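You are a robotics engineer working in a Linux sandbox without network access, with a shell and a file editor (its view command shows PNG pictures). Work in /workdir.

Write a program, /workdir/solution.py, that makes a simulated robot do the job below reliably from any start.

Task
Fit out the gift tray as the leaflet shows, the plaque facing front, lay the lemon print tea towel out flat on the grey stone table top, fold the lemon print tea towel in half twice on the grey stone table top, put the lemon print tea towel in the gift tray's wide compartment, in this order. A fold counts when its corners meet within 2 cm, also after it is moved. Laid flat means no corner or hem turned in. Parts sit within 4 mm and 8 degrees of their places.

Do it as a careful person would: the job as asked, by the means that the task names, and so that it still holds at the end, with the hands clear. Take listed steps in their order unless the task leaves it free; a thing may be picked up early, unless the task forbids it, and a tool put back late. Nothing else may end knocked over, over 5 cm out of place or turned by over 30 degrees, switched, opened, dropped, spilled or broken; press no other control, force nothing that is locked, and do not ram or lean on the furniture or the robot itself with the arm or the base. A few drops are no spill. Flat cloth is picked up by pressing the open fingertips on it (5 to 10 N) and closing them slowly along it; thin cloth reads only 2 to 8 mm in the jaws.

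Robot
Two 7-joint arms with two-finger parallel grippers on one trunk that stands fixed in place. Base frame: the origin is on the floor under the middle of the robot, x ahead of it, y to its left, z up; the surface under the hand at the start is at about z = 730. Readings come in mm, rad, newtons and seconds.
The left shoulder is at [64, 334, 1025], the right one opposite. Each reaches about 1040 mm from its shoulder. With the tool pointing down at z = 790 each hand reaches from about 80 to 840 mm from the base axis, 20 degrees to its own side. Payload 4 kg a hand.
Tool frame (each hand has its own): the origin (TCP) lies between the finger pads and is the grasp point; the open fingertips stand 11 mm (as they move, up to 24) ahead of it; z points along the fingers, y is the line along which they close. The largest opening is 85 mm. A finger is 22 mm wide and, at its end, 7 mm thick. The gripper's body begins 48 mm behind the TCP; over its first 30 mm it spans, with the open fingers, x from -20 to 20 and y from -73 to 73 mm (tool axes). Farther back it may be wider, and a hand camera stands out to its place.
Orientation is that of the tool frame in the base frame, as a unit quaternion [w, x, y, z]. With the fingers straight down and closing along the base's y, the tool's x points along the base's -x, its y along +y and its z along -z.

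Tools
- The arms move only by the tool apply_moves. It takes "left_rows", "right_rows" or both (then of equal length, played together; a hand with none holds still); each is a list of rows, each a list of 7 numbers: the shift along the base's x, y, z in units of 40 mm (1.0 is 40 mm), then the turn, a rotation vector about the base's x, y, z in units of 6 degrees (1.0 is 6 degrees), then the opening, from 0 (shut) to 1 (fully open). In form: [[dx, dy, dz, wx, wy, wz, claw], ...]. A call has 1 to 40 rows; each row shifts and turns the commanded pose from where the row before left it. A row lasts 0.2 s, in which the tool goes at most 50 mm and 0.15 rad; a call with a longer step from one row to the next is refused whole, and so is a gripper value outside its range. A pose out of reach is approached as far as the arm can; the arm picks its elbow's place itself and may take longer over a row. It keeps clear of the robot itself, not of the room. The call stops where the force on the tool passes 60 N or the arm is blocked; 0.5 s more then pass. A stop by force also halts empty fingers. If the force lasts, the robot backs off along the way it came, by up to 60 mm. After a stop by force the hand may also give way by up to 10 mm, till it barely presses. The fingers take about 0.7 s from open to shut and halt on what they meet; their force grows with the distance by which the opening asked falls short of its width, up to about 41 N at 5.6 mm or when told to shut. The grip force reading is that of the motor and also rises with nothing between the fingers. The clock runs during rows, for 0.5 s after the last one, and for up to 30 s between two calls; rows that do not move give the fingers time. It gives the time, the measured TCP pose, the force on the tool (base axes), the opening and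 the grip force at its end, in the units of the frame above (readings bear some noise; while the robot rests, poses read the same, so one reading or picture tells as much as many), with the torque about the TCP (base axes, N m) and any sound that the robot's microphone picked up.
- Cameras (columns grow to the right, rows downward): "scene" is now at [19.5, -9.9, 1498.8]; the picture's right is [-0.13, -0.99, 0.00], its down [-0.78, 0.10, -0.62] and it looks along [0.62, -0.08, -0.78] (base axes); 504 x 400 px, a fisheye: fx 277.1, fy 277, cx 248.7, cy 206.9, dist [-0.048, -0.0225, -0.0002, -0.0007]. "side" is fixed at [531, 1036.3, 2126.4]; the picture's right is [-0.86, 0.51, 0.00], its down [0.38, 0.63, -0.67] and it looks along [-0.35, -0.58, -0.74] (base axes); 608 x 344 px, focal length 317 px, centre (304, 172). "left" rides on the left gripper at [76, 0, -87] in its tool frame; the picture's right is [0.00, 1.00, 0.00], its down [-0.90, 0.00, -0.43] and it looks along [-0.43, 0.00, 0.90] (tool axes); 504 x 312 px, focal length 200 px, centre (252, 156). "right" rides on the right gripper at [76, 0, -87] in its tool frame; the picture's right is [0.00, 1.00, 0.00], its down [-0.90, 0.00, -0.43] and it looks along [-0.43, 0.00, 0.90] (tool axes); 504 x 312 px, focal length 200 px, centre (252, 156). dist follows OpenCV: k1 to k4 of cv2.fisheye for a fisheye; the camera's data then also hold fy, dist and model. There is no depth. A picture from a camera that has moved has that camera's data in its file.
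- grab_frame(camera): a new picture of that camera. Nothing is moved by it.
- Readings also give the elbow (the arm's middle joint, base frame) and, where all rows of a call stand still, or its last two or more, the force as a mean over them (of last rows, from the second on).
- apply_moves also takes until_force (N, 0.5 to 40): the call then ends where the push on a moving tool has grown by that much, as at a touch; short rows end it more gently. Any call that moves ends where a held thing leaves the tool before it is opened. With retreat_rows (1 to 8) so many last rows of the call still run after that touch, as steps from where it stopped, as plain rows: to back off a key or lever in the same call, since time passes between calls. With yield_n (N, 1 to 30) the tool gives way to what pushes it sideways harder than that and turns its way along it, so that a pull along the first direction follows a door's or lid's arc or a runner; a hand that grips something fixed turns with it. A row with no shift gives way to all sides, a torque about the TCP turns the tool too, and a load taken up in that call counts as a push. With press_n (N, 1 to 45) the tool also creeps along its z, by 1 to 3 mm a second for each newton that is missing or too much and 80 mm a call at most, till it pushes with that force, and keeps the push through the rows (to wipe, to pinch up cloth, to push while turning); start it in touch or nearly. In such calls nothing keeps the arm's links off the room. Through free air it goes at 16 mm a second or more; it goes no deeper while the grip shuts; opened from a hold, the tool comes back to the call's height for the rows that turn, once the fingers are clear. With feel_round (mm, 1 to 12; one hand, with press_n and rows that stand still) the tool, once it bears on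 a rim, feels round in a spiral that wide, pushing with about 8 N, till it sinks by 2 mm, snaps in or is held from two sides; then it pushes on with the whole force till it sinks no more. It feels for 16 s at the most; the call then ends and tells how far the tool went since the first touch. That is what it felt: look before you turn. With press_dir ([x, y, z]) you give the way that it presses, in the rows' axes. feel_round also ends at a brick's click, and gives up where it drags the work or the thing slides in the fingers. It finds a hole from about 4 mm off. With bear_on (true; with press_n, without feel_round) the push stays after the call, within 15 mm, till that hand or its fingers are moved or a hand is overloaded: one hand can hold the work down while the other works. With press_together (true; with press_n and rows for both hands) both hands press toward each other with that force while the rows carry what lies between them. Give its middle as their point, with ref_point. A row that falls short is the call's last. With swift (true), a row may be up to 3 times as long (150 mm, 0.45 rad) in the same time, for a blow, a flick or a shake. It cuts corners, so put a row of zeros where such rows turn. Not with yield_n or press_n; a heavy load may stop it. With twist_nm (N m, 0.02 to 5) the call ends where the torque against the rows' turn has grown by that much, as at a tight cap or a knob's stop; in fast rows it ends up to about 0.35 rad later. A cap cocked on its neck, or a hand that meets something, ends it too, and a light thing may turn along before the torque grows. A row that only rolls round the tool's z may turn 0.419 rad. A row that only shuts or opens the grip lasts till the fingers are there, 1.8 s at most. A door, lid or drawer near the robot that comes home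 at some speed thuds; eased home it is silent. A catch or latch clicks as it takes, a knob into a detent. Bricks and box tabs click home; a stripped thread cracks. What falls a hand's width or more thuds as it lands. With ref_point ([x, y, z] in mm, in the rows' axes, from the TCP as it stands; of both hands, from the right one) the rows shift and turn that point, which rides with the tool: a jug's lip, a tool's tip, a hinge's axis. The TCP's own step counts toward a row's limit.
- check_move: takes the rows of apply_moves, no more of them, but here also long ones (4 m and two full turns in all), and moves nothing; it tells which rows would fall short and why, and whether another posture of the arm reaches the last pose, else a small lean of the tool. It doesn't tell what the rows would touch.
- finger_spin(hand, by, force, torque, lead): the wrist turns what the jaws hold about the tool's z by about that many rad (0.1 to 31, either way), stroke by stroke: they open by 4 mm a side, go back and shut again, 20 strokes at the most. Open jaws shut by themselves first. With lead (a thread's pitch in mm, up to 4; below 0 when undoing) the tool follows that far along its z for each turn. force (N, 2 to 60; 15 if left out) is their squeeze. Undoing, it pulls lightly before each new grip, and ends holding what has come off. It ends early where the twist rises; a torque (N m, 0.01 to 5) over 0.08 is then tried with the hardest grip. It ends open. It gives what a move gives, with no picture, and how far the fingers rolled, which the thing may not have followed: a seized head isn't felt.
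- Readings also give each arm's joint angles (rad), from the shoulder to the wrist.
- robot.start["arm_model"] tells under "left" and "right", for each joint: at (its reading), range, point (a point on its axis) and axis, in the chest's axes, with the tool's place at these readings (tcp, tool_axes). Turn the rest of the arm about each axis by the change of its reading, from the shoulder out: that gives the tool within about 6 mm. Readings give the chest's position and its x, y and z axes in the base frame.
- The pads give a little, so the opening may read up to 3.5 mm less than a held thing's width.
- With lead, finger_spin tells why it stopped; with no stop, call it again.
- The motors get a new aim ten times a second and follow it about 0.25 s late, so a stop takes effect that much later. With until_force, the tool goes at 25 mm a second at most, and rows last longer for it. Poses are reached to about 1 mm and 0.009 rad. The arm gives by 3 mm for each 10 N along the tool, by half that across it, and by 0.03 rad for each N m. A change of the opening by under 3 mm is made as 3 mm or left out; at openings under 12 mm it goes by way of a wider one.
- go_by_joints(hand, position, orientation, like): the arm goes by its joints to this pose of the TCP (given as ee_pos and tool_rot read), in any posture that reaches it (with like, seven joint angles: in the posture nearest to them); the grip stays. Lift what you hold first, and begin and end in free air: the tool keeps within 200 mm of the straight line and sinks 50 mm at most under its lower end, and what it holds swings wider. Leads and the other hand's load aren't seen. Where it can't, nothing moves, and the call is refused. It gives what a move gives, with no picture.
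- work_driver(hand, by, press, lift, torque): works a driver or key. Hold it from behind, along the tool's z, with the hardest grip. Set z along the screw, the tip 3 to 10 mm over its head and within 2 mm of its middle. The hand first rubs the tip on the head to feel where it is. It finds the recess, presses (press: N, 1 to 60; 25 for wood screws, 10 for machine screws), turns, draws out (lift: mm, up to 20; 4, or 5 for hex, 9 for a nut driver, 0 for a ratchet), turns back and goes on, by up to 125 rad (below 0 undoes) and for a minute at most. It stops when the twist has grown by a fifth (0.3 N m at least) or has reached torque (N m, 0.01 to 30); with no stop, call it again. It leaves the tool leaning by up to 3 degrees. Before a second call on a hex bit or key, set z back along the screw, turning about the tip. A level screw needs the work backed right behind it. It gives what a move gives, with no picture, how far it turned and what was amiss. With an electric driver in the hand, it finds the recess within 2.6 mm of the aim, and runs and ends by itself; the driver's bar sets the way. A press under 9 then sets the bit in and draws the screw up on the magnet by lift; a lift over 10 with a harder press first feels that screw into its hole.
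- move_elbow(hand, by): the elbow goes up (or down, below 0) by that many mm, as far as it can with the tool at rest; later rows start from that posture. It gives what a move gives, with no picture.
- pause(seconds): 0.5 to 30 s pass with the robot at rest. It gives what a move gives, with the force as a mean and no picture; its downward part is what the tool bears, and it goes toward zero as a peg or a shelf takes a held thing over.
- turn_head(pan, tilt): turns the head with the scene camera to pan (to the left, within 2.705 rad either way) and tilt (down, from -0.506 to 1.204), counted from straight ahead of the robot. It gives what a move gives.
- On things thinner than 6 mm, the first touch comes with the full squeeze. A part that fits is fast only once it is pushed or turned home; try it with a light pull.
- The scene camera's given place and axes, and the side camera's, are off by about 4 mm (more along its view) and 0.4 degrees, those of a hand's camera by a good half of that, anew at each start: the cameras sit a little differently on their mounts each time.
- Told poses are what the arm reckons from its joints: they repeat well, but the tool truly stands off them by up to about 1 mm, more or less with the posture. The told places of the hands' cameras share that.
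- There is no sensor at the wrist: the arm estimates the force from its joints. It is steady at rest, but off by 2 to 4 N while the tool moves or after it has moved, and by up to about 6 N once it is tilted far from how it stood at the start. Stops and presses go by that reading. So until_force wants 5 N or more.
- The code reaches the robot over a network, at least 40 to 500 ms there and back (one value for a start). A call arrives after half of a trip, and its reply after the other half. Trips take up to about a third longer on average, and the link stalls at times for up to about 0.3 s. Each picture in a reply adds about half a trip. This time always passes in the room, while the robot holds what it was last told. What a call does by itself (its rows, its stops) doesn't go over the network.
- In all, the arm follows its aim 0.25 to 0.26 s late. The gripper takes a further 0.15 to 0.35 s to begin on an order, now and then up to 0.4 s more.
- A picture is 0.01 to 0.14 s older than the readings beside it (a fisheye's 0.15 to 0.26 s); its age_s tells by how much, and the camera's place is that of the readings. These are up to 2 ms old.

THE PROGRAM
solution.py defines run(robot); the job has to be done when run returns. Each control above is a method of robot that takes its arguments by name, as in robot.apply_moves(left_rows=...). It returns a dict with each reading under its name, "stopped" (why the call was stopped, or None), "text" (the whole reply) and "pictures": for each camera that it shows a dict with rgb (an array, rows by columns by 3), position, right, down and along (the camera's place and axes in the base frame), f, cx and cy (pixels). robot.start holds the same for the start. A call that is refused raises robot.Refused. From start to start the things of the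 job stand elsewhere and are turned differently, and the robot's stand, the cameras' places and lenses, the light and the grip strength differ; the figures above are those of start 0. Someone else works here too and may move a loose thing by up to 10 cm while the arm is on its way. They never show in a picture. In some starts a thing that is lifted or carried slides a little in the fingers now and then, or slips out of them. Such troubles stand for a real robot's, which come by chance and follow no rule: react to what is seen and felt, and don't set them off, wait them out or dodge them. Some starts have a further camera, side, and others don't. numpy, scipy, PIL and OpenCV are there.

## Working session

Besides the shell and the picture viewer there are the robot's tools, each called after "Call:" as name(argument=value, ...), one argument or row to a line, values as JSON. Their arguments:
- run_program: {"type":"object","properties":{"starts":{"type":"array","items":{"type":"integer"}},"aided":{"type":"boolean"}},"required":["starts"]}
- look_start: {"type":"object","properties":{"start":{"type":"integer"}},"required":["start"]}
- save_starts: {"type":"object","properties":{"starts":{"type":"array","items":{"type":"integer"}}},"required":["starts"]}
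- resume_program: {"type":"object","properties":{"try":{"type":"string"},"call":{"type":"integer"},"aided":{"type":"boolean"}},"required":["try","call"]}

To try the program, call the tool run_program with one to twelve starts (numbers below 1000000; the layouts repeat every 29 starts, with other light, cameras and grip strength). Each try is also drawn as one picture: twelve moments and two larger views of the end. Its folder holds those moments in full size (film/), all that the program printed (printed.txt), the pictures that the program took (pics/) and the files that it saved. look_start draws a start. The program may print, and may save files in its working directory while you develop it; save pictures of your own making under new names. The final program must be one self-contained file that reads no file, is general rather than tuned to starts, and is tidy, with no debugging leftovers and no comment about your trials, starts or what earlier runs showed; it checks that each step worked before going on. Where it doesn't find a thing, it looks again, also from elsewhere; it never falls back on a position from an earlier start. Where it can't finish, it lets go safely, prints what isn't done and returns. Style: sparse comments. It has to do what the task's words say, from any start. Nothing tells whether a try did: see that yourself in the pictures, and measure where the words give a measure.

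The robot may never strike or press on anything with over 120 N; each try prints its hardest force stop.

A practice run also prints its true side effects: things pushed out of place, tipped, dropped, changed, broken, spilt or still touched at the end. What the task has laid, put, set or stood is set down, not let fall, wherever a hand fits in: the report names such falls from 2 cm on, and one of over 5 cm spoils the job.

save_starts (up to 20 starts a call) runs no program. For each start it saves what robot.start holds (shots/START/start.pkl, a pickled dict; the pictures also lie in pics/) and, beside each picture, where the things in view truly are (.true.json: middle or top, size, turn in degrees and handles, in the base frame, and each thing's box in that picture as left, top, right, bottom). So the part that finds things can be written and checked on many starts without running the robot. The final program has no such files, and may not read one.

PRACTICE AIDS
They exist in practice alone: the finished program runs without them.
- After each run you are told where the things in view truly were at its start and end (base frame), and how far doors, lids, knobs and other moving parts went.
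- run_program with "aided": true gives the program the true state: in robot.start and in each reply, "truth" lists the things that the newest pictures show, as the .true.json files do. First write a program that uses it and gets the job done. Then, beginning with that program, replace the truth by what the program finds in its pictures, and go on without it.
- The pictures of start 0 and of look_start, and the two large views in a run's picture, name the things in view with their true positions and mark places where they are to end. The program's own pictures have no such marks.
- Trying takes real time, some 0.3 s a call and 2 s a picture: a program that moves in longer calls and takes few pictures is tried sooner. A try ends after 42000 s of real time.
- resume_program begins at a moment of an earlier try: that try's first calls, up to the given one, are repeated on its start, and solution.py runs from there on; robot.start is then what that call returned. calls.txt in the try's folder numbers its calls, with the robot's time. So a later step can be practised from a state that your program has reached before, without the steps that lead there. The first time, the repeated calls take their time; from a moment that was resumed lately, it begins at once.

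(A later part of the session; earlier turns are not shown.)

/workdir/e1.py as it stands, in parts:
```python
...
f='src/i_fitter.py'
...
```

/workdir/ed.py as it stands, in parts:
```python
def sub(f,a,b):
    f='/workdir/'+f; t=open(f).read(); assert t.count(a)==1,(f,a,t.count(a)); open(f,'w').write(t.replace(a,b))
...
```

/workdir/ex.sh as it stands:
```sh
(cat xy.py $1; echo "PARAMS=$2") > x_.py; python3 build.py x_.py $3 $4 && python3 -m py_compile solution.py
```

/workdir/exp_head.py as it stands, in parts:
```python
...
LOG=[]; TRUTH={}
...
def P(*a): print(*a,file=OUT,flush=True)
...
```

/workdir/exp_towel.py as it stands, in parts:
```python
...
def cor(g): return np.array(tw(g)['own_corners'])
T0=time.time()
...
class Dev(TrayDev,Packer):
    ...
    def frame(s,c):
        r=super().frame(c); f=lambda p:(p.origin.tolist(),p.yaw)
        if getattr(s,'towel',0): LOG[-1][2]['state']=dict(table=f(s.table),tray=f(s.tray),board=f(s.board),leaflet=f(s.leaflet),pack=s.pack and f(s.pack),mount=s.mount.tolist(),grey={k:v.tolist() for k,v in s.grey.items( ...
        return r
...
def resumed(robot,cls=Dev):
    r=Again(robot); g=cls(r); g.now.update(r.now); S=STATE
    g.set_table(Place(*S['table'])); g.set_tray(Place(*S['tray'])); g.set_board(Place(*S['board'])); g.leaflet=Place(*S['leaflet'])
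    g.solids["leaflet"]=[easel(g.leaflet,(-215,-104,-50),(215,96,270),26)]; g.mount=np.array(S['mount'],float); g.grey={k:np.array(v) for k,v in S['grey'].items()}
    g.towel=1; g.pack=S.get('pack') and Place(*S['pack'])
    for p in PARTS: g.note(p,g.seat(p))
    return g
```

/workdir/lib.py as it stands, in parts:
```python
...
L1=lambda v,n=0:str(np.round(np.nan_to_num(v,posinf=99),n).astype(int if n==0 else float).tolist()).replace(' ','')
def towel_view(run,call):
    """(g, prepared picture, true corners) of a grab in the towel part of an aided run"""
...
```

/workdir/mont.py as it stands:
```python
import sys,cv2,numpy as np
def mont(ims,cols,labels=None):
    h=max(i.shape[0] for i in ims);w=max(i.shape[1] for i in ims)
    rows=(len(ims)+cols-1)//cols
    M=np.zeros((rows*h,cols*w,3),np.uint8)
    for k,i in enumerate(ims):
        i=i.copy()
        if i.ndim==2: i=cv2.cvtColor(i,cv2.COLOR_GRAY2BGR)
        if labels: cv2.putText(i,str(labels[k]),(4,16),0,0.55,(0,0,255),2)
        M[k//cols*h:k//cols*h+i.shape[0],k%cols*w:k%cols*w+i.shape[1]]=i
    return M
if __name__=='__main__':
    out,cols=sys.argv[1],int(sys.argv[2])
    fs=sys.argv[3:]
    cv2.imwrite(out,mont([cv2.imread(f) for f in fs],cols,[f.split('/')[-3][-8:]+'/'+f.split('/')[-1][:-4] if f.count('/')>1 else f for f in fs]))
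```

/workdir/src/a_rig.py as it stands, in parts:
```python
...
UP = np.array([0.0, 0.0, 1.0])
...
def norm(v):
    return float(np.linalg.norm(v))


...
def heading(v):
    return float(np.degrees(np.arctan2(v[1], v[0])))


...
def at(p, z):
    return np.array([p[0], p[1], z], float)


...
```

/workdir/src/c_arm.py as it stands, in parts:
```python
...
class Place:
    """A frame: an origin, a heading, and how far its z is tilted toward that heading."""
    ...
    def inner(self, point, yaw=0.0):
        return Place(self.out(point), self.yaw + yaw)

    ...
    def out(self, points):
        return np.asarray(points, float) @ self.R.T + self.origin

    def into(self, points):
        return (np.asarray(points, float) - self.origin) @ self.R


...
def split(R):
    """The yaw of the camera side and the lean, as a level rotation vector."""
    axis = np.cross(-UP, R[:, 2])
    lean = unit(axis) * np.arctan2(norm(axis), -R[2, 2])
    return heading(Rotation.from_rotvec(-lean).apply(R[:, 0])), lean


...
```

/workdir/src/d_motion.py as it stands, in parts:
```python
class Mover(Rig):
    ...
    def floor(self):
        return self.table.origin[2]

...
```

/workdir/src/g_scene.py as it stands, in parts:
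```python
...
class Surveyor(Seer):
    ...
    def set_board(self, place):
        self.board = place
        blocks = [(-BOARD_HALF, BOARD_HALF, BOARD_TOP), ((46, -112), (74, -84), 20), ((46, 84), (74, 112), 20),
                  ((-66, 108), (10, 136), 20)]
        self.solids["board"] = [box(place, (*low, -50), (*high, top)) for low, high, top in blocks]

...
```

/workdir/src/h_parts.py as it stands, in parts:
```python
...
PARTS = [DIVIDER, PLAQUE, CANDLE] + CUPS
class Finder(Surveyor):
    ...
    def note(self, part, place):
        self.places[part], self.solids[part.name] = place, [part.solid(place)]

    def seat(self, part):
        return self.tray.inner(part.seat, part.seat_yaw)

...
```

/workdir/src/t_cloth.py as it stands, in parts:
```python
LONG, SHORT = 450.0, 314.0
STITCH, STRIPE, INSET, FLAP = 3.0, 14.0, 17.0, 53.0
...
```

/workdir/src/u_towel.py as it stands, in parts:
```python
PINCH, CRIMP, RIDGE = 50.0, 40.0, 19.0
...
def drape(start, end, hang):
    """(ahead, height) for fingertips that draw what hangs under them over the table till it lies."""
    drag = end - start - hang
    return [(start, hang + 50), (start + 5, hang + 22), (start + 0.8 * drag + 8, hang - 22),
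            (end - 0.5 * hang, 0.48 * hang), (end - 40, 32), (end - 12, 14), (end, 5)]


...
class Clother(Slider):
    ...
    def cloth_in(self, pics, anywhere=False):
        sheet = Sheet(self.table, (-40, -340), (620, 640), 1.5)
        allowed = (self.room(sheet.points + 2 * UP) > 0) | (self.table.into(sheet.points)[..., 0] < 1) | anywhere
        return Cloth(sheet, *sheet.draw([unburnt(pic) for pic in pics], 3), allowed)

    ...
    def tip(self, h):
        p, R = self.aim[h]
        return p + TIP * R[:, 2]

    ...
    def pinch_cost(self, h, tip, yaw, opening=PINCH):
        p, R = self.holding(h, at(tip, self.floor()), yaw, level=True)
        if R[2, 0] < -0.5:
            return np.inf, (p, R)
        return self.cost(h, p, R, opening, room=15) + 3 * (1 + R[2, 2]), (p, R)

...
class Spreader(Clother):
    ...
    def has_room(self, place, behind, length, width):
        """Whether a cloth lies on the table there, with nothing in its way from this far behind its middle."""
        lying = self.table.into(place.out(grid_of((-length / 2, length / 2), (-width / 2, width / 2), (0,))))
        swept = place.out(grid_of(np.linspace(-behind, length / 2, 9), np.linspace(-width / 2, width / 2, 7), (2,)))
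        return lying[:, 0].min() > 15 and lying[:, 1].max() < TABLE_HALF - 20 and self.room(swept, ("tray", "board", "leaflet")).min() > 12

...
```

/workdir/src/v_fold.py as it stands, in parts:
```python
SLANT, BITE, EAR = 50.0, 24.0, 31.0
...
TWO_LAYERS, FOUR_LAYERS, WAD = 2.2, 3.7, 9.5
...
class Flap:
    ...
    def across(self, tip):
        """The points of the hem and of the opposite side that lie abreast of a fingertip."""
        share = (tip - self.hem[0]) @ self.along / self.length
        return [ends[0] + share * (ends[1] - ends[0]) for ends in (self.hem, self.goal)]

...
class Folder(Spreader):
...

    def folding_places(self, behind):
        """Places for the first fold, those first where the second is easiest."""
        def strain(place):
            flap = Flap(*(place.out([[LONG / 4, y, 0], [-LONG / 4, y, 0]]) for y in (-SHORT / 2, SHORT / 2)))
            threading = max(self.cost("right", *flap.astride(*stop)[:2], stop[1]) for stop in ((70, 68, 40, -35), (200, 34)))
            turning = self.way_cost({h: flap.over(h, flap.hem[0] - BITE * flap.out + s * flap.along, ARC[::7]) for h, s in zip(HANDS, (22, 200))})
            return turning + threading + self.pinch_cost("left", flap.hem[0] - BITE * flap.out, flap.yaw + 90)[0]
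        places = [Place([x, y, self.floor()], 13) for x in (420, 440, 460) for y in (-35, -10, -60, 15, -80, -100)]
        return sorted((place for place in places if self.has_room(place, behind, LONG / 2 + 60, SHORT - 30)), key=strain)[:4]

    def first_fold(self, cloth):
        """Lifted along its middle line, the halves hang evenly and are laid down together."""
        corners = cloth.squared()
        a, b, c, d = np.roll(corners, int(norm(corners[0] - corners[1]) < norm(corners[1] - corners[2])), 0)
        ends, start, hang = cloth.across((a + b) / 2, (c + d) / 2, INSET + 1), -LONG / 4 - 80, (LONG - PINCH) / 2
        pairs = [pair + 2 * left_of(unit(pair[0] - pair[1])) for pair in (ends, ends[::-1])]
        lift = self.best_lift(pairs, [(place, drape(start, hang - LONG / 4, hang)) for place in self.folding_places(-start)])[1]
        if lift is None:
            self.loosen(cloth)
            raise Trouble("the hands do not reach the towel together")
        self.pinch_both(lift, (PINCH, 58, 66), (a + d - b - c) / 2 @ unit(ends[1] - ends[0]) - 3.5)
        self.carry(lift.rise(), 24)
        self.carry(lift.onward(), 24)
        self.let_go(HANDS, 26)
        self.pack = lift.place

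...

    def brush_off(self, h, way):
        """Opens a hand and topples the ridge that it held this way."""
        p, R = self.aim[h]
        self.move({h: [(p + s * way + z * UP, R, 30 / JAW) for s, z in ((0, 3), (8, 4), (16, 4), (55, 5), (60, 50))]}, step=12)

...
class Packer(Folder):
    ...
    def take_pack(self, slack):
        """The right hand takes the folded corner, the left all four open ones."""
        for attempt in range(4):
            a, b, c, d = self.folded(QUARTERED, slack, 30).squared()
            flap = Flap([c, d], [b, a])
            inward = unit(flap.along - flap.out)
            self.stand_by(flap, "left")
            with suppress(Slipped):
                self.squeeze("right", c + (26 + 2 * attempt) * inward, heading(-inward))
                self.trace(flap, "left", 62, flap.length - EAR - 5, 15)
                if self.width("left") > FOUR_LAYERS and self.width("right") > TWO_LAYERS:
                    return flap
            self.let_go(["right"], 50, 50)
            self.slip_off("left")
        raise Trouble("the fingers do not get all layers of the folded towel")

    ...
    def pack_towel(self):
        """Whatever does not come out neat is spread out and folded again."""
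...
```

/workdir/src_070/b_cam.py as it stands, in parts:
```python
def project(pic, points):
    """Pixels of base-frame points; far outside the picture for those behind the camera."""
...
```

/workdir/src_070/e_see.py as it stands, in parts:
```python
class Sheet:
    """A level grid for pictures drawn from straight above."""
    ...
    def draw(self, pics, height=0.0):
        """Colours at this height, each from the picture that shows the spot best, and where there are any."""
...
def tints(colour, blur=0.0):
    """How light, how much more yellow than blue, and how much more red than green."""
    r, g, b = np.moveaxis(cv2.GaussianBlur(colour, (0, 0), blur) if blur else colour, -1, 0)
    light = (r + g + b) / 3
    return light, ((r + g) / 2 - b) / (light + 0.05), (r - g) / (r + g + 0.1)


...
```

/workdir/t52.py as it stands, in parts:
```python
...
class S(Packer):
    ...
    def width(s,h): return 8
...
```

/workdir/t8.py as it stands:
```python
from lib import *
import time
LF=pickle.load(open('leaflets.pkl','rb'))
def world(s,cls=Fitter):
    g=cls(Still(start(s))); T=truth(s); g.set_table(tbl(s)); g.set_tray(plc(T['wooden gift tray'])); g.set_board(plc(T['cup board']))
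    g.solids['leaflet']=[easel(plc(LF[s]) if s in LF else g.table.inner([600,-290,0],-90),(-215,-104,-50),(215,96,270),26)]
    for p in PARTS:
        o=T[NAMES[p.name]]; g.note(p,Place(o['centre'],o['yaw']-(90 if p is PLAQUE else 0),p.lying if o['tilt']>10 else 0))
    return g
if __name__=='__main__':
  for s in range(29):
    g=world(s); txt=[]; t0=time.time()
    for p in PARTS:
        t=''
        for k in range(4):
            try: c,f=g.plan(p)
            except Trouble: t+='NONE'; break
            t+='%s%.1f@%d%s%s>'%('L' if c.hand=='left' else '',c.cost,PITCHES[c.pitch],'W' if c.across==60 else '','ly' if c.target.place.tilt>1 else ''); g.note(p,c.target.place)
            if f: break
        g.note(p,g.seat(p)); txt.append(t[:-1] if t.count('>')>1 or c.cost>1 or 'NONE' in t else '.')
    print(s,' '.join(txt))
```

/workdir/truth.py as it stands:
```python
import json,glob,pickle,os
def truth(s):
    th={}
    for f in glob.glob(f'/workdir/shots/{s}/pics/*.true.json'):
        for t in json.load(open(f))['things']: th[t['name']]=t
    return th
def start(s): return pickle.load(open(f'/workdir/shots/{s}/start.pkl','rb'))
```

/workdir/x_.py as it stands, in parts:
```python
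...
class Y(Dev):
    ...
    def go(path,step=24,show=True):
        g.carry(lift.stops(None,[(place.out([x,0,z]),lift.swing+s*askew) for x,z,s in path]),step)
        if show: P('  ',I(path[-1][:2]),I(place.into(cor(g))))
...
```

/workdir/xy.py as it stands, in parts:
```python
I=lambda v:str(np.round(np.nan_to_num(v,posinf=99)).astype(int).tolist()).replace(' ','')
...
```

View /workdir/v/b.png

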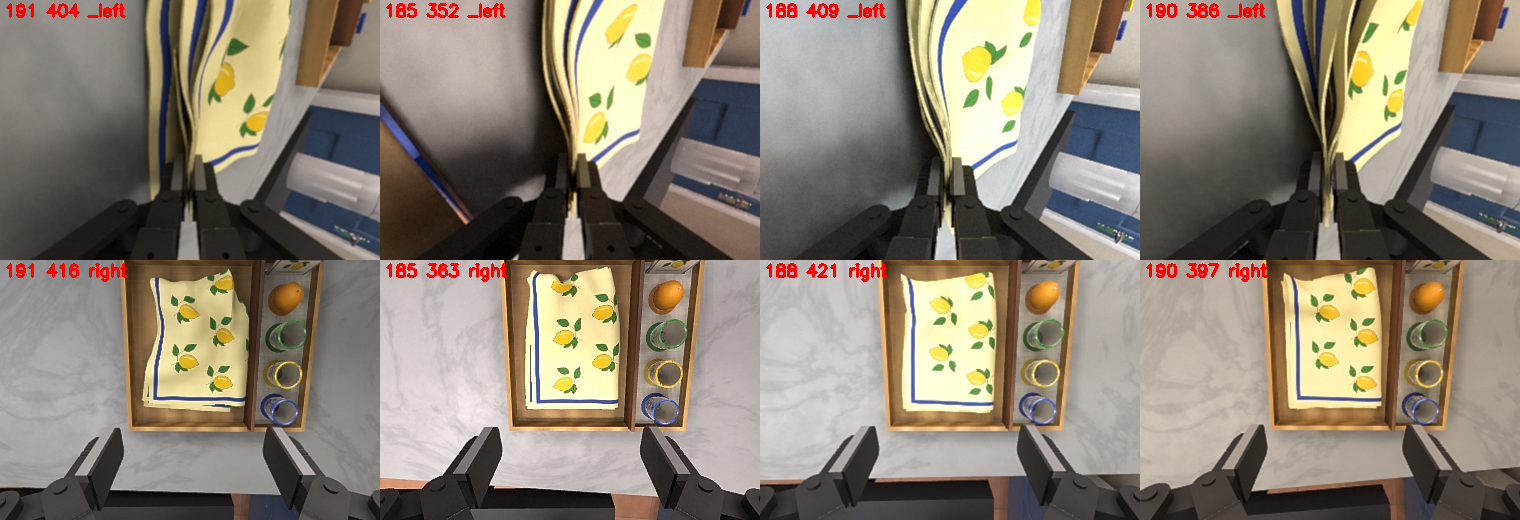

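```bash
cd /workdir && sed -n '/^def tints/,/^$/p;/    def draw/,/^$/p;/    def prepared/,/^$/p' src/e_see.py; python3 - <<'E'
from lib import *
for s,c in ((191,404),(185,352),(188,409),(190,386),(183,691),(186,612),(187,385),(192,630)):
    g,pic,co=towel_view(f'074_start{s}',c); l,y,r=tints(pic['colour'],0.7); print(s,[(round(float(np.median(l[v:v+16,u:u+8])),2),round(float(np.median(y[v:v+16,u:u+8])),2)) for u,v in ((190,190),(208,190),(222,150))])
E
```

```text
    def draw(self, pics, height=0.0):
        """Colours at this height, each from the picture that shows the spot best, and where there are any."""
        points = self.points + height * UP
        colour, best = np.ones(points.shape, np.float32), np.zeros(points.shape[:2])
        for pic in pics:
            uv = project(pic, points).astype(np.float32)
            line = pic["position"] - points
            far = np.linalg.norm(line, axis=-1)
            worth = cv2.remap(pic["free"], uv[..., 0], uv[..., 1], cv2.INTER_NEAREST) * (line[..., 2] / far) ** 2 / far
            seen = cv2.remap(pic["colour"], uv[..., 0], uv[..., 1], cv2.INTER_CUBIC, borderMode=cv2.BORDER_REPLICATE)
            if len(pics) > 1:
                worth /= 1 + 60 * np.maximum(self.glare(seen) - 1.08, 0)
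            colour[worth > best] = seen[worth > best]
            best = np.maximum(best, worth)
        return np.maximum(colour, 0.01), best > 0

def tints(colour, blur=0.0):
    """How light, how much more yellow than blue, and how much more red than green."""
    r, g, b = np.moveaxis(cv2.GaussianBlur(colour, (0, 0), blur) if blur else colour, -1, 0)
    light = (r + g + b) / 3
    return light, ((r + g) / 2 - b) / (light + 0.05), (r - g) / (r + g + 0.1)

    def prepared(self, camera, pic):
        pic = dict(pic)
        for key in ("position", "right", "down", "along"):
            pic[key] = np.array(pic[key], float)
        points, radii = [], []
        for h in HANDS:
            (p, R), hand = self.pose(h), hand_balls(self.width(h))
            hand = hand[(hand[:, 2] > -90) | (h != camera)]
            points.append(hand[:, :3] @ R.T + p)
            radii.append(hand[:, 3] + (2 if h == camera else 8))
            if h != camera:
                joints = [p - HAND_LENGTH * R[:, 2], self.now[h + "_elbow"], self.arm[h].shoulder]
                points += [np.linspace(a, b, 12) for a, b in zip(joints, joints[1:])]
                radii.append(np.full(24, 58.0))
        pic["free"] = free_of(pic, np.vstack(points), np.concatenate(radii))
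        spots = on_level(pic, pixels(pic)[::3, ::3], self.floor())
        bare = (box(self.table, (20, -570, -5), (600, 570, 5))(spots) < 0) & (self.room(spots + UP) > 20)
        rgb = pic["rgb"][::3, ::3][bare & (pic["free"][::3, ::3] > 0)]
        if camera not in self.grey:
            self.grey[camera] = grey_of(rgb)
        colour = rgb / self.grey[camera]
        grey = colour[np.ptp(colour, axis=1) < 0.07 * colour[:, 1], 1]
        level = np.median(grey) if len(grey) > 500 else 1.0
        pic["colour"] = (pic["rgb"] / self.grey[camera] / level).astype(np.float32)
        return pic

191 [(0.41, 0.04), (0.62, 0.31), (0.29, -0.46)]
185 [(0.19, 0.05), (0.25, 0.05), (0.13, 0.2)]
188 [(0.41, 0.04), (0.34, 0.05), (0.15, 0.17)]
190 [(0.46, 0.03), (0.35, 0.02), (0.24, 0.12)]
183 [(0.34, -0.01), (0.3, 0.0), (0.18, 0.11)]
186 [(0.44, 0.05), (0.37, 0.05), (0.26, 0.09)]
187 [(0.34, 0.0), (0.35, 0.0), (0.21, 0.07)]
192 [(0.28, 0.04), (0.28, 0.05), (0.14, 0.2)]
```

```bash
cd /workdir && sed -n '/^def grey_of/,/^$/p' src/e_see.py; sed -n '/    def wake/,/^$/p' src/*.py; python3 - <<'E'
from ed import *
sub('src/v_fold.py','''    def brush_off(self, h, way):''','''    def has_all(self, flap, h):
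        """Whether bare table shows under a slanted hand when it lifts the hems a little."""
        p, under = self.aim[h][0], Place(at(self.tip(h), self.floor()), heading(flap.out))
        self.go(h, p + 24 * UP, step=8)
        colour, seen = Sheet(under, (0, -14), (18, 14), 1.5).draw([self.frame(h)], 2)
        self.go(h, p, step=8)
        return (seen & (abs(tints(colour, 1)[1]) > 0.15)).sum() <= 0.4 * seen.sum()

    def brush_off(self, h, way):''')
sub('src/v_fold.py','''if self.width("left") > FOUR_LAYERS and self.width("right") > TWO_LAYERS:''','''if self.has_all(flap, "left") and self.width("left") > FOUR_LAYERS and self.width("right") > TWO_LAYERS:''')
sub('src/v_fold.py','''        ends, start, hang = cloth.across((a + b) / 2, (c + d) / 2, INSET + 1), -LONG / 4 - 80, (LONG - PINCH) / 2
''','''        ends, hang = cloth.across((a + b) / 2, (c + d) / 2, INSET + 1), (LONG - PINCH) / 2
''')
sub('src/v_fold.py','''[(place, drape(start, hang - LONG / 4, hang)) for place in self.folding_places(-start)]''','''[(place, drape(self.landing(place), hang - LONG / 4, hang)) for place in self.folding_places()]''')
sub('src/v_fold.py','''    def folding_places(self, behind):''','''    def landing(self, place):
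        """How far ahead in this frame the hems first come down: a good way back, but on the table."""
        return max(-LONG / 4 - 80, 14 - self.table.into(place.out([[0, -SHORT / 2, 0], [0, SHORT / 2, 0]]))[:, 0].min())

    def folding_places(self):''')
sub('src/v_fold.py','''        return sorted((place for place in places if self.has_room(place, behind, LONG / 2 + 60, SHORT - 30)), key=strain)[:4]''','''        return sorted((place for place in places if self.has_room(place, -self.landing(place), LONG / 2 + 100, SHORT - 30)), key=strain)[:4]''')
from t8 import *
for s in range(29):
    g=world(s,Packer); g.set_board(g.table.inner([625,g.table.into(g.board.origin)[1],0],-90))
    for p in PARTS: g.note(p,g.seat(p))
    print(s,*['%s%d'%(L1(p.origin[:2]),-g.landing(p)-112) for p in g.folding_places()[:2]],end=' | ')
E
sed -n '/^class Dev/,/^def /p' exp_towel.py | grep -n "def " | tr '\n' ' '
```

```text
def grey_of(rgb):
    """The commonest nearly grey colour among these pixels."""
    rgb = rgb[(rgb.min(-1) > 40) & (rgb.max(-1) < 250)].astype(float)
    cast = np.log(rgb[:, [0, 2]] / rgb[:, [1]])
    middle = np.zeros(2)
    for radius in (0.22, 0.12, 0.07, 0.05):
        near = np.linalg.norm(cast - middle, axis=1) < radius
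        if near.sum() < 50:
            return np.full(3, 150.0)
        middle = np.median(cast[near], 0)
    return np.median(rgb[near], 0)

    def wake(self):
        """Turns both wrists toward the middle of their range and raises the elbows."""
        axes = {h: self.robot.start["arm_model"][h]["axis"][6] for h in HANDS}
        self.move({h: [(None, turn(axes[h], -np.degrees(self.joints(h)[6]) / 2) @ self.rot(h))] for h in HANDS})
        for h in HANDS:
            self.raise_elbow(h)

0 [440,-80]51 [460,15]72 | 1 [460,15]74 [440,-10]53 | 2 [420,-100]44 [440,-80]63 | 3 [440,-80]65 [460,15]80 | 4 [420,-100]70 [440,-80]80 | 5 [420,-100]59 [440,-80]80 | 6 [460,15]72 [440,-10]51 | 7 [440,-80]48 [460,15]60 | 8 | 9 [460,15]80 [460,-60]80 | 10 [460,15]80 [460,-60]80 | 11 [440,-100]49 [460,-100]69 | 12 [420,-100]52 [440,-80]73 | 13 [460,15]80 [440,15]64 | 14 [420,-100]55 [440,-80]75 | 15 [460,15]48 [460,-60]55 | 16 [420,-100]50 [440,-80]70 | 17 [420,-100]59 [440,-80]78 | 18 [440,-80]68 [460,-60]80 | 19 [420,-100]62 [440,-80]80 | 20 [420,-100]49 [440,-80]68 | 21 [460,15]80 [440,-10]61 | 22 [440,-80]42 [460,-60]61 | 23 [460,15]78 [440,-10]55 | 24 [420,-100]70 [440,-80]80 | 25 [420,-100]63 [440,-80]80 | 26 [420,-100]53 [440,-80]72 | 27 [440,-80]54 [460,15]77 | 28 [460,15]80 [440,15]63 | 3:    def frame(s,c): 7:    def save(s): 9:    def cloth_seen(s,*a,**k): 13:    def pinch(s,poses,*a,**k): 20:    def slide(s,name,a,b,*k): 23:    def carry(s,ways,*a,**k): 27:    def lay_anew(s,line,lift): 29:    def smooth(s,a,b): P('   smooth %.0f %.0f'%(a,norm(b[0]-b[1]))); return super().smooth(a,b) 30:    def loosen(s,c): P('   loosen'); super().loosen(c) 31:    def put_down(s): 35:def gaps(g): 
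```

```bash
cd /workdir && python3 - <<'E'
from ed import *
sub('src/v_fold.py','LONG / 2 + 100, SHORT - 30','LONG / 2 + 70, SHORT - 30')
sub('src/v_fold.py','for x in (420, 440, 460) for y','for x in (420, 440, 460, 480) for y')
sub('src/v_fold.py','''            return turning + threading + self.pinch_cost("left", flap.hem[0] - BITE * flap.out, flap.yaw + 90)[0]
''','''            pinching = self.pinch_cost("left", flap.hem[0] - BITE * flap.out, flap.yaw + 90)[0]
            return turning + threading + pinching + max(self.landing(place) + LONG / 4 + 55, 0) / 40
''')
sub('src/u_towel.py','(start + 0.8 * drag + 8, hang - 22)','(start + max(0.8 * drag + 8, 70), hang - 22)')
from t8 import *
for s in range(29):
    g=world(s,Packer); g.set_board(g.table.inner([625,g.table.into(g.board.origin)[1],0],-90))
    for p in PARTS: g.note(p,g.seat(p))
    print(s,*['%s%d'%(L1(p.origin[:2]),-g.landing(p)-112) for p in g.folding_places()[:1]],end=' | ')
E
sed -n '/^class Dev/,$p' exp_towel.py | cut -c1-330 | head -62
cat >> xy.py <<'E'
    def curl(s,corner):
        r=super().curl(corner); C=cor(s); k=np.linalg.norm(C-corner.tip,axis=1).argmin(); s.k=k; f=Place(C[k],heading(corner.inward))
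        P('   curl%d %.1f true %d'%(k,r[0],C[k][2]-731),I(f.into(r[1])[:2]),'c=%d'%len(LOG)); return r
    def crimp(s,tip,inward):
        super().crimp(tip,inward); P('   crimp ->',I(Place(tip,heading(inward)).into(cor(s)[s.k])))
    def has_all(s,flap,h):
        r=super().has_all(flap,h); P('   has_all',r,s.width(h),'c=%d'%(len(LOG)-1)); return r
E
cat > x35.py <<'E'
@guarded
def run(robot):
    g=resumed(robot,Y); g.towel=1
    g.pack_towel(); P('STOWED c=%d r=%.0f'%(len(LOG),time.time()-T0))
E
cat fk2.py | cut -c1-200
```

```text
0 [460,15]72 | 1 [460,15]74 | 2 [440,-80]63 | 3 [440,-80]65 | 4 [420,-100]70 | 5 [420,-100]59 | 6 [460,15]72 | 7 [460,15]60 | 8 [480,-35]62 | 9 [460,15]80 | 10 [460,15]80 | 11 [440,-100]49 | 12 [440,-80]73 | 13 [460,15]80 | 14 [420,-100]55 | 15 [460,-60]55 | 16 [440,-80]70 | 17 [420,-100]59 | 18 [440,-80]68 | 19 [420,-100]62 | 20 [440,-80]68 | 21 [460,15]80 | 22 [460,-60]61 | 23 [460,15]78 | 24 [420,-100]70 | 25 [420,-100]63 | 26 [440,-80]72 | 27 [440,-80]54 | 28 [460,15]80 | class Dev(TrayDev,Packer):
    n=0; im=None
    def frame(s,c):
        r=super().frame(c); f=lambda p:(p.origin.tolist(),p.yaw)
        if getattr(s,'towel',0): LOG[-1][2]['state']=dict(table=f(s.table),tray=f(s.tray),board=f(s.board),leaflet=f(s.leaflet),pack=s.pack and f(s.pack),mount=s.mount.tolist(),grey={k:v.tolist() for k,v in s.grey.items()})
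        return r
    def save(s):
        k=int(np.clip(s.last.sheet.index(s.last.middle)[1]-204,0,s.im.shape[1]-407)); cv2.imwrite('cloth_%02d.png'%s.n,s.im[:400,k:k+407][::-1,::-1])
    def cloth_seen(s,*a,**k):
        c=super().cloth_seen(*a,**k); s.n+=1; s.last=c; s.im=show_cloth(c,cor(s)); s.save()
        q=c.corners; say(s,'S%d%s a=%.2f n=%d'%(s.n,a[0][0],c.area/LONG/SHORT,len(q))+(' %s %s hem=%.2f'%([round(norm(a.tip-b.tip)) for a,b in zip(q,q[1:]+q[:1])],[round(c.blunt(k)) for k in q],c.hemmed.mean()) if len(q)==4 else ''))
        return c
    def pinch(s,poses,*a,**k):
        for h,pose in poses.items() if s.im is not None else ():
            tip=pose[0]+TIP*pose[1][:,2]; ix=lambda p:tuple(int(v) for v in np.round(s.last.sheet.index(p)[::-1]))
            o=(a[0] if a else PINCH)/2+3
            for e in (o,-o): cv2.line(s.im,ix(tip+e*pose[1][:,1]-11*unit(at(pose[1][:,0],0))),ix(tip+e*pose[1][:,1]+11*unit(at(pose[1][:,0],0))),(255,0,0) if h=='left' else (0,0,0),3)
            s.save()
        w=super().pinch(poses,*a,**k); P('   pinch',*['%s %s/%.0f'%(h,s.width(h),s.now[h+'_grasp_force']) for h in poses]); return w
    def slide(s,name,a,b,*k):
        n=len(LOG); tr=lambda:plc(thing(s,'wooden gift' if name=='tray' else 'cup board')); e0=err(a,tr()); r=super().slide(name,a,b,*k)
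        P('   slid',name,'seen',e0,round(norm(a.origin-b.origin)),round(wrap(b.yaw-a.yaw)),'F',max(round(norm(e[2].get(h+'_contact_force',0))) for e in LOG[n:] for h in HANDS),'MISS'*(r is a)); return r
    def carry(s,ways,*a,**k):
        r=super().carry(ways,*a,**k)
        if k: P('   stretched',[s.width(h) for h in ways],'%.0f'%norm(s.tip('left')-s.tip('right')),'taut' if r else '')
        return r
    def lay_anew(s,line,lift):
        P('   lay flap %.0f cost %.1f span %.0f yaw %.0f swing %.0f'%(line.flap,line.cost,norm(np.subtract(*line.ends)),wrap(lift.place.yaw-s.table.yaw),lift.swing)); super().lay_anew(line,lift)
    def smooth(s,a,b): P('   smooth %.0f %.0f'%(a,norm(b[0]-b[1]))); return super().smooth(a,b)
    def loosen(s,c): P('   loosen'); super().loosen(c)
    def put_down(s):
        import sys
        if sys.exc_info()[1]: P('   PD',str(sys.exc_info()[1])[:130])
        super().put_down()
def gaps(g):
    c=cor(g); return sorted(round(norm(c[i]-c[j])) for i in range(4) for j in range(i))
class Again:
    def __init__(s,robot):
        s.r=robot; s.start=dict(robot.start); s.start.update(robot.pause(seconds=0.5)); now=dict(s.start); s.start.update(STATE['start']); s.now=now
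        s.start['pictures']={'scene':{'position':np.array([20,0,1499.])}}; s.start['truth']=robot.start.get('truth')
    def __getattr__(s,k): return getattr(s.r,k)
def resumed(robot,cls=Dev):
    r=Again(robot); g=cls(r); g.now.update(r.now); S=STATE
    g.set_table(Place(*S['table'])); g.set_tray(Place(*S['tray'])); g.set_board(Place(*S['board'])); g.leaflet=Place(*S['leaflet'])
    g.solids["leaflet"]=[easel(g.leaflet,(-215,-104,-50),(215,96,270),26)]; g.mount=np.array(S['mount'],float); g.grey={k:np.array(v) for k,v in S['grey'].items()}
    g.towel=1; g.pack=S.get('pack') and Place(*S['pack'])
    for p in PARTS: g.note(p,g.seat(p))
    return g
"""runs the towel part of solution.py (a resume build) against the kinematic stand-in"""
from fake import *
os.makedirs('/tmp/fk',exist_ok=True); os.chdir('/tmp/fk')
G=runpy.run_path('/workdir/solution.py'); G=G['resumed'].__globals__; S=G['STATE']; form=[(240,0),(157,225)]
b=Bot(S['s']%29,lambda b:form); b.go_by_joints=lambda **a:b.reply(); am=b.apply_moves
def moves(**a):
    am(**a)
    for h in lib.HANDS: b.now[h+'_gripper_width']=max(b.now[h+'_gripper_width'],4.1)
    return b.reply(stopped='touch' if a.get('until_force',99)<10 else None)
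b.apply_moves=moves
G['TRUTH']['towel']=dict(name='towel',own_corners=np.zeros((4,3)),lies_open=0,top_z=0)
class Z(G['Y']):
    def view_bed(s,t=None,*a):
        form[0]=b.table.into(s.bed.origin if t is None else t)[:2]
        if t is None: form[1]=(157,225) if s.n>3 else (157,212) if s.n>1 else (90,150)
        return super().view_bed(t,*a)
    def folded(s,size,*a): form[1]=np.array(size)/2; return super().folded(size,*a)
    def view_tray(s): form[0]=b.table.into(s.tray.out([-46,0,0]))[:2]; return super().view_tray()
    def find_tray(s): pass
    def slide(s,*a): return G['Slider'].slide(s,*a)
g=G['resumed'](b,Z); g.homes={'tray':g.tray,'board':g.board}; g.verbose=1
try:
    g.pack_towel(); g.take_out(); g.loosen(g.view_bed()); g.unwind('left',0); g.wait('left'); g.wait('right'); g.grip(lib.HANDS,0); g.put_down(); g.wait('left'); g.grip('left',0); g.put_down(); g.tidy
finally: print(''.join(l[:90].rstrip()+'\n' for l in open('out.txt') if l[:3] not in('   ',)))
```

```bash
cd /workdir && ./ex.sh x35.py "[]" 074_start181 397 && timeout 500 python3 fk2.py 2>&1 | tail -22 | cut -c1-140; grep -c "curl" /tmp/fk/out.txt; grep "has_all" /tmp/fk/out.txt | head -2
```

```text
Traceback (most recent call last):
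  File "/workdir/fk2.py", line 23, in <module>
    g.pack_towel(); g.take_out(); g.loosen(g.view_bed()); g.unwind('left',0); g.wait('left'); g.wait('right'); g.grip(lib.HANDS,0); g.put_do
    ~~~~~~~~~~~~^^
  File "/workdir/solution.py", line 2473, in pack_towel
    raise last
  File "/workdir/solution.py", line 2468, in pack_towel
    return self.stow(slack)
           ~~~~~~~~~^^^^^^^
  File "/workdir/solution.py", line 2630, in stow
    def stow(s,*a): return s.named('stow',super().stow,*a)
                           ~~~~~~~^^^^^^^^^^^^^^^^^^^^^^^^
  File "/workdir/solution.py", line 2625, in named
    try: return f(*a)
                ~^^^^
  File "/workdir/solution.py", line 2436, in stow
    self.lift_in(self.take_pack(slack + 2))
                 ~~~~~~~~~~~~~~^^^^^^^^^^^
  File "/workdir/solution.py", line 2402, in take_pack
    raise Trouble("the fingers do not get all layers of the folded towel")
<run_path>.Trouble: the fingers do not get all layers of the folded towel
40
   has_all False 4.1 c=164
   has_all False 4.1 c=194
```

Call:
resume_program(
  try="074_start181",
  call=397,
  aided=true,
)

```text
start 181: the program ran to its end; ended at 2143 s after 450 calls; force stops 0; side effects: none; picture: runs/080_start181/film.png
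truly, at the start (base frame, mm): wooden gift tray middle [403.0, -730.0, 748.0], turned -7.0 degrees; tray divider middle [412.0, -18.0, 761.0], turned -85.0 degrees; blue gift cup middle [358.0, 23.0, 764.0], turned 141.0 degrees; yellow gift cup middle [416.0, 167.0, 749.0], turned -135.0 degrees; green gift cup middle [287.0, 165.0, 749.0], turned -33.0 degrees; citrus candle middle [484.0, 26.0, 764.0], turned -4.0 degrees; gift plaque middle [526.0, 79.0, 768.0], turned -85.0 degrees; lemon print tea towel middle [341.0, -320.0, 751.0], its own corners [[431.0, -318.0, 731.0], [328.0, -194.0, 731.0], [274.0, -433.0, 731.0], [440.0, -325.0, 749.0]], 28% lying open; grey stone table top top [597.0, -311.0, 730.0], turned 85.0 degrees; gift tray's wide compartment top [357.0, -724.0, 736.0], turned -7.0 degrees; cup board middle [407.0, 41.0, 740.0], turned -85.0 degrees
truly, at the end (base frame, mm): wooden gift tray middle [403.0, -730.0, 748.0], turned -7.0 degrees; blue gift cup middle [490.0, -840.0, 764.0], turned -167.0 degrees; lemon print tea towel middle [439.0, 20.0, 735.0], its own corners [[316.0, 70.0, 737.0], [330.0, 74.0, 734.0], [318.0, 59.0, 738.0], [338.0, 49.0, 734.0]], 26% lying open; grey stone table top top [597.0, -311.0, 730.0], turned 85.0 degrees; folded blue t-shirt middle [649.0, 512.0, 781.0], turned -94.0 degrees; folded blue t-shirt middle [649.0, 507.0, 761.0], turned -93.0 degrees; folded blue t-shirt middle [648.0, 513.0, 740.0], turned -96.0 degrees; terracotta tile middle [456.0, 537.0, 734.0], turned -95.0 degrees
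```

```bash
cd /workdir; grep -v "^ *!\|unroll\|pinch \|stretched" runs/080_start181/out.txt | sed -E 's/, /,/g; s/ t=[0-9]+//; s/ 85.[0-9] 85.[0-9]//' | cut -c1-150 | head -90
```

```text
S1r a=0.99 n=4 [293,445,294,437] [4,7,3,8] hem=0.99 c=5 r=18 [[377,516,8],[413,73,1],[115,46,1],[82,478,22]] 0.97
   smooth 14 297
S2r a=0.98 n=4 [294,445,294,429] [3,8,3,8] hem=0.98 c=21 r=118 [[384,518,8],[419,74,1],[123,51,1],[88,475,22]] 0.97 84.9 85.2
   smooth 13 292
S3r a=0.98 n=4 [293,444,292,433] [3,7,3,6] hem=0.98 c=37 r=192 [[389,518,8],[425,77,1],[129,51,1],[94,478,22]] 0.96
   smooth 16 297
S4r a=0.98 n=4 [292,442,294,431] [3,7,4,8] hem=0.98 c=55 r=303 [[397,519,7],[429,75,1],[134,53,1],[100,478,22]] 0.97 84.9 85.2
   lay flap 55 cost -4.3 span 405 yaw -180 swing -6
S5r a=0.84 n=4 [267,451,227,444] [16,6,3,4] hem=1.00 c=71 r=610 [[286,550,4],[323,98,1],[53,72,1],[61,512,18]] 0.83
   smooth 82 230
S6r a=0.97 n=4 [279,450,301,434] [12,7,5,6] hem=1.00 c=88 r=729 [[327,553,3],[341,102,1],[57,82,1],[27,513,18]] 0.96
   smooth 24 284
S7r a=1.00 n=4 [301,445,301,435] [7,6,3,6] hem=1.00 c=105 r=864 [[328,545,3],[341,98,1],[38,84,1],[28,518,18]] 0.97
   curl0 1.1 true 2 [-6,0] c=108
   curl3 2.8 true 17 [-2,7] c=114
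UNWIND left 0 122 [1.3,0.9,-0.2,1.0,0.2,1.2,2.5] [0.1,0.2,-0.0,1.5,0.0,1.4,-0.0]
   curl2 1.1 true 0 [-8,0] c=135
   curl1 0.0 true 0 [-2,-2] c=142
   shear 16
S8r a=0.52 n=2 c=163 r=1485 [[176,55,1],[174,54,4],[80,347,2],[106,342,1]] 0.51
FOLD1 [226,320,230,315] 0.98 [1,0] [4,0] gap [4,26] c=163
   traced c=176  [[-116,-151,24],[-116,-152,27],[-124,150,3],[-101,137,1]] [[46,-132,6],[-96,-133,11]] 4.0 2.8
S9l a=0.49 n=1 c=179 r=1774 [[180,59,23],[181,57,26],[85,337,3],[108,336,1]] 0.51 85.2 2.5
S10r a=0.26 n=0 c=199 r=2075 [[88,327,16],[79,332,6],[79,335,3],[102,333,1]] 0.27
FOLD2 [231,159,227,159] 0.98 [25,6] gap 24 c=199
X stow the corners of the fold do not meet
S11r a=0.26 n=0 c=204 r=2088 [[88,327,16],[79,332,6],[79,335,3],[102,333,1]] 0.27
   lay flap 0 cost 12.4 span 202 yaw 90 swing -20
S12r a=0.30 n=1 c=224 r=2560 [[132,407,4],[247,331,1],[257,290,4],[145,343,18]] 0.3
   lay flap 0 cost 11.2 span 187 yaw -90 swing -1
S13r a=0.28 n=0 c=241 r=3049 [[102,168,13],[234,278,14],[213,311,1],[120,137,1]] 0.28
   loosen
S14r a=0.34 n=0 c=254 r=3267 [[174,539,18],[244,208,1],[207,214,1],[155,296,1]] 0.34
   lay flap 0 cost 10.5 span 307 yaw -90 swing 77
S15r a=0.56 n=2 c=271 r=3769 [[-6,92,1],[257,372,1],[490,172,1],[244,181,1]] 0.56 84.9 85.2
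   lay flap 55 cost -4.3 span 279 yaw 90 swing 41
S16r a=0.85 n=3 c=290 r=4237 [[47,126,2],[62,521,1],[356,519,1],[341,162,22]] 0.84
   lay flap 55 cost -4.1 span 280 yaw -90 swing -2
S17r a=0.86 n=4 [314,363,308,369] [4,8,4,7] hem=0.98 c=309 r=4596 [[46,90,1],[77,461,1],[387,449,1],[340,94,18]] 0.84
   smooth 78 359
S18r a=1.01 n=4 [310,434,305,440] [4,8,4,7] hem=0.99 c=320 r=4693 [[44,56,1],[82,500,1],[391,489,1],[337,65,15]] 0.99 85.2 84.9
   curl1 2.7 true 0 [-7,-2] c=324
   curl2 0.3 true 0 [-5,0] c=327
UNWIND left 0 333 [1.3,0.9,-0.2,1.1,0.1,1.2,2.6] [0.1,0.2,0.0,1.5,0.0,1.4,0.0]
   curl0 0.2 true 0 [-5,-4] c=349
   curl3 0.0 true 14 [-21,-1] c=390
   shear 15
S19r a=0.51 n=2 c=406 r=5460 [[75,355,5],[92,356,4],[177,56,1],[188,84,17]] 0.5
FOLD1 [231,320,224,318] 0.98 [1,1] [3,3] gap [17,34] c=406
   traced c=419  [[-126,156,5],[-109,154,4],[-115,-150,22],[-92,-136,13]] [[49,-132,7],[-99,-131,9]] 3.7 4.0
S20l a=0.49 n=1 c=422 r=5763 [[90,343,8],[106,348,6],[182,59,22],[199,78,13]] 0.49 85.2 3.7
S21r a=0.26 n=0 c=444 r=6016 [[91,356,7],[105,361,4],[94,345,8],[115,337,4]] 0.26 84.9 85.2
FOLD2 [237,163,218,158] 0.97 [20,3] gap 31 c=444
X stow the corners of the fold do not meet
S22r a=0.26 n=0 c=449 r=6030 [[91,356,7],[105,361,4],[94,345,8],[115,337,4]] 0.26 84.9 85.2
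                                  ~~~~~~~~~~~~~^^^^^^^
  File "solution.py",line 2618,in next_lay
    if time.time()-T0>s.limit: raise Late
                               ^^^^^^^^^^
<run_path>.Late
```

```bash
cd /workdir && grep "^ *!" runs/080_start181/out.txt | cut -c1-150 | awk 'NR<=14'; cat > t68.py <<'E'
from lib import *
ims=[];names=[]
for a in sys.argv[2:]:
    s,c=map(int,a.split(':')); g,pic,co=towel_view(f'{sys.argv[1]}_start{s}',c); t=min(co,key=lambda q:norm((q-pic['position'])[:2]))
    cl=g.cloth_in([pic]); im=pic['rgb'][...,::-1].copy()
    for q in project(pic,cl.outline+3*UP): cv2.circle(im,tuple(int(round(x)) for x in q),0,(255,0,255),1)
    for q,col in ((t,(0,0,255)),(at(t,731),(0,255,0))): cv2.circle(im,tuple(int(round(x)) for x in project(pic,q)),3,col,1)
    ims.append(im); names.append(a+' z%d '%(t[2]-730)+L1(pic['position']-at(t,730)))
cv2.imwrite('v/b.png',mont(ims,3,names))
E
python3 t68.py 080 181:108 181:114 181:135 181:324 181:349 181:390
```

```text
  ! 118 ['left hand out of reach, approached as far as the arm can: row 1 (row 1: the arm would meet the other arm; short by 6.0 mm and 0.01']
  ! 121 ['left hand out of reach, approached as far as the arm can: row 2 (row 2: the arm would meet the other arm; short by 7.0 mm and 0.0 ']
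  ! 133 ['left hand out of reach, approached as far as the arm can: row 36 (row 36: the arm would meet the other arm; short by 5.0 mm and 0.']
  ! 136 ['left hand out of reach, approached as far as the arm can: row 1 (row 1: the arm would meet the other arm; short by 29.0 mm and 0.0']
  ! 329 ['left hand out of reach, approached as far as the arm can: row 28 (row 28: the arm would meet the other arm; short by 18.0 mm and 0']
  ! 332 ["left hand out of reach, approached as far as the arm can: row 2 (row 2: the arm would meet the robot's body; short by 25.0 mm and "]
  ! 344 ['left hand out of reach, approached as far as the arm can: row 36 (row 36: the arm would meet the other arm; short by 7.0 mm and 0.']
```

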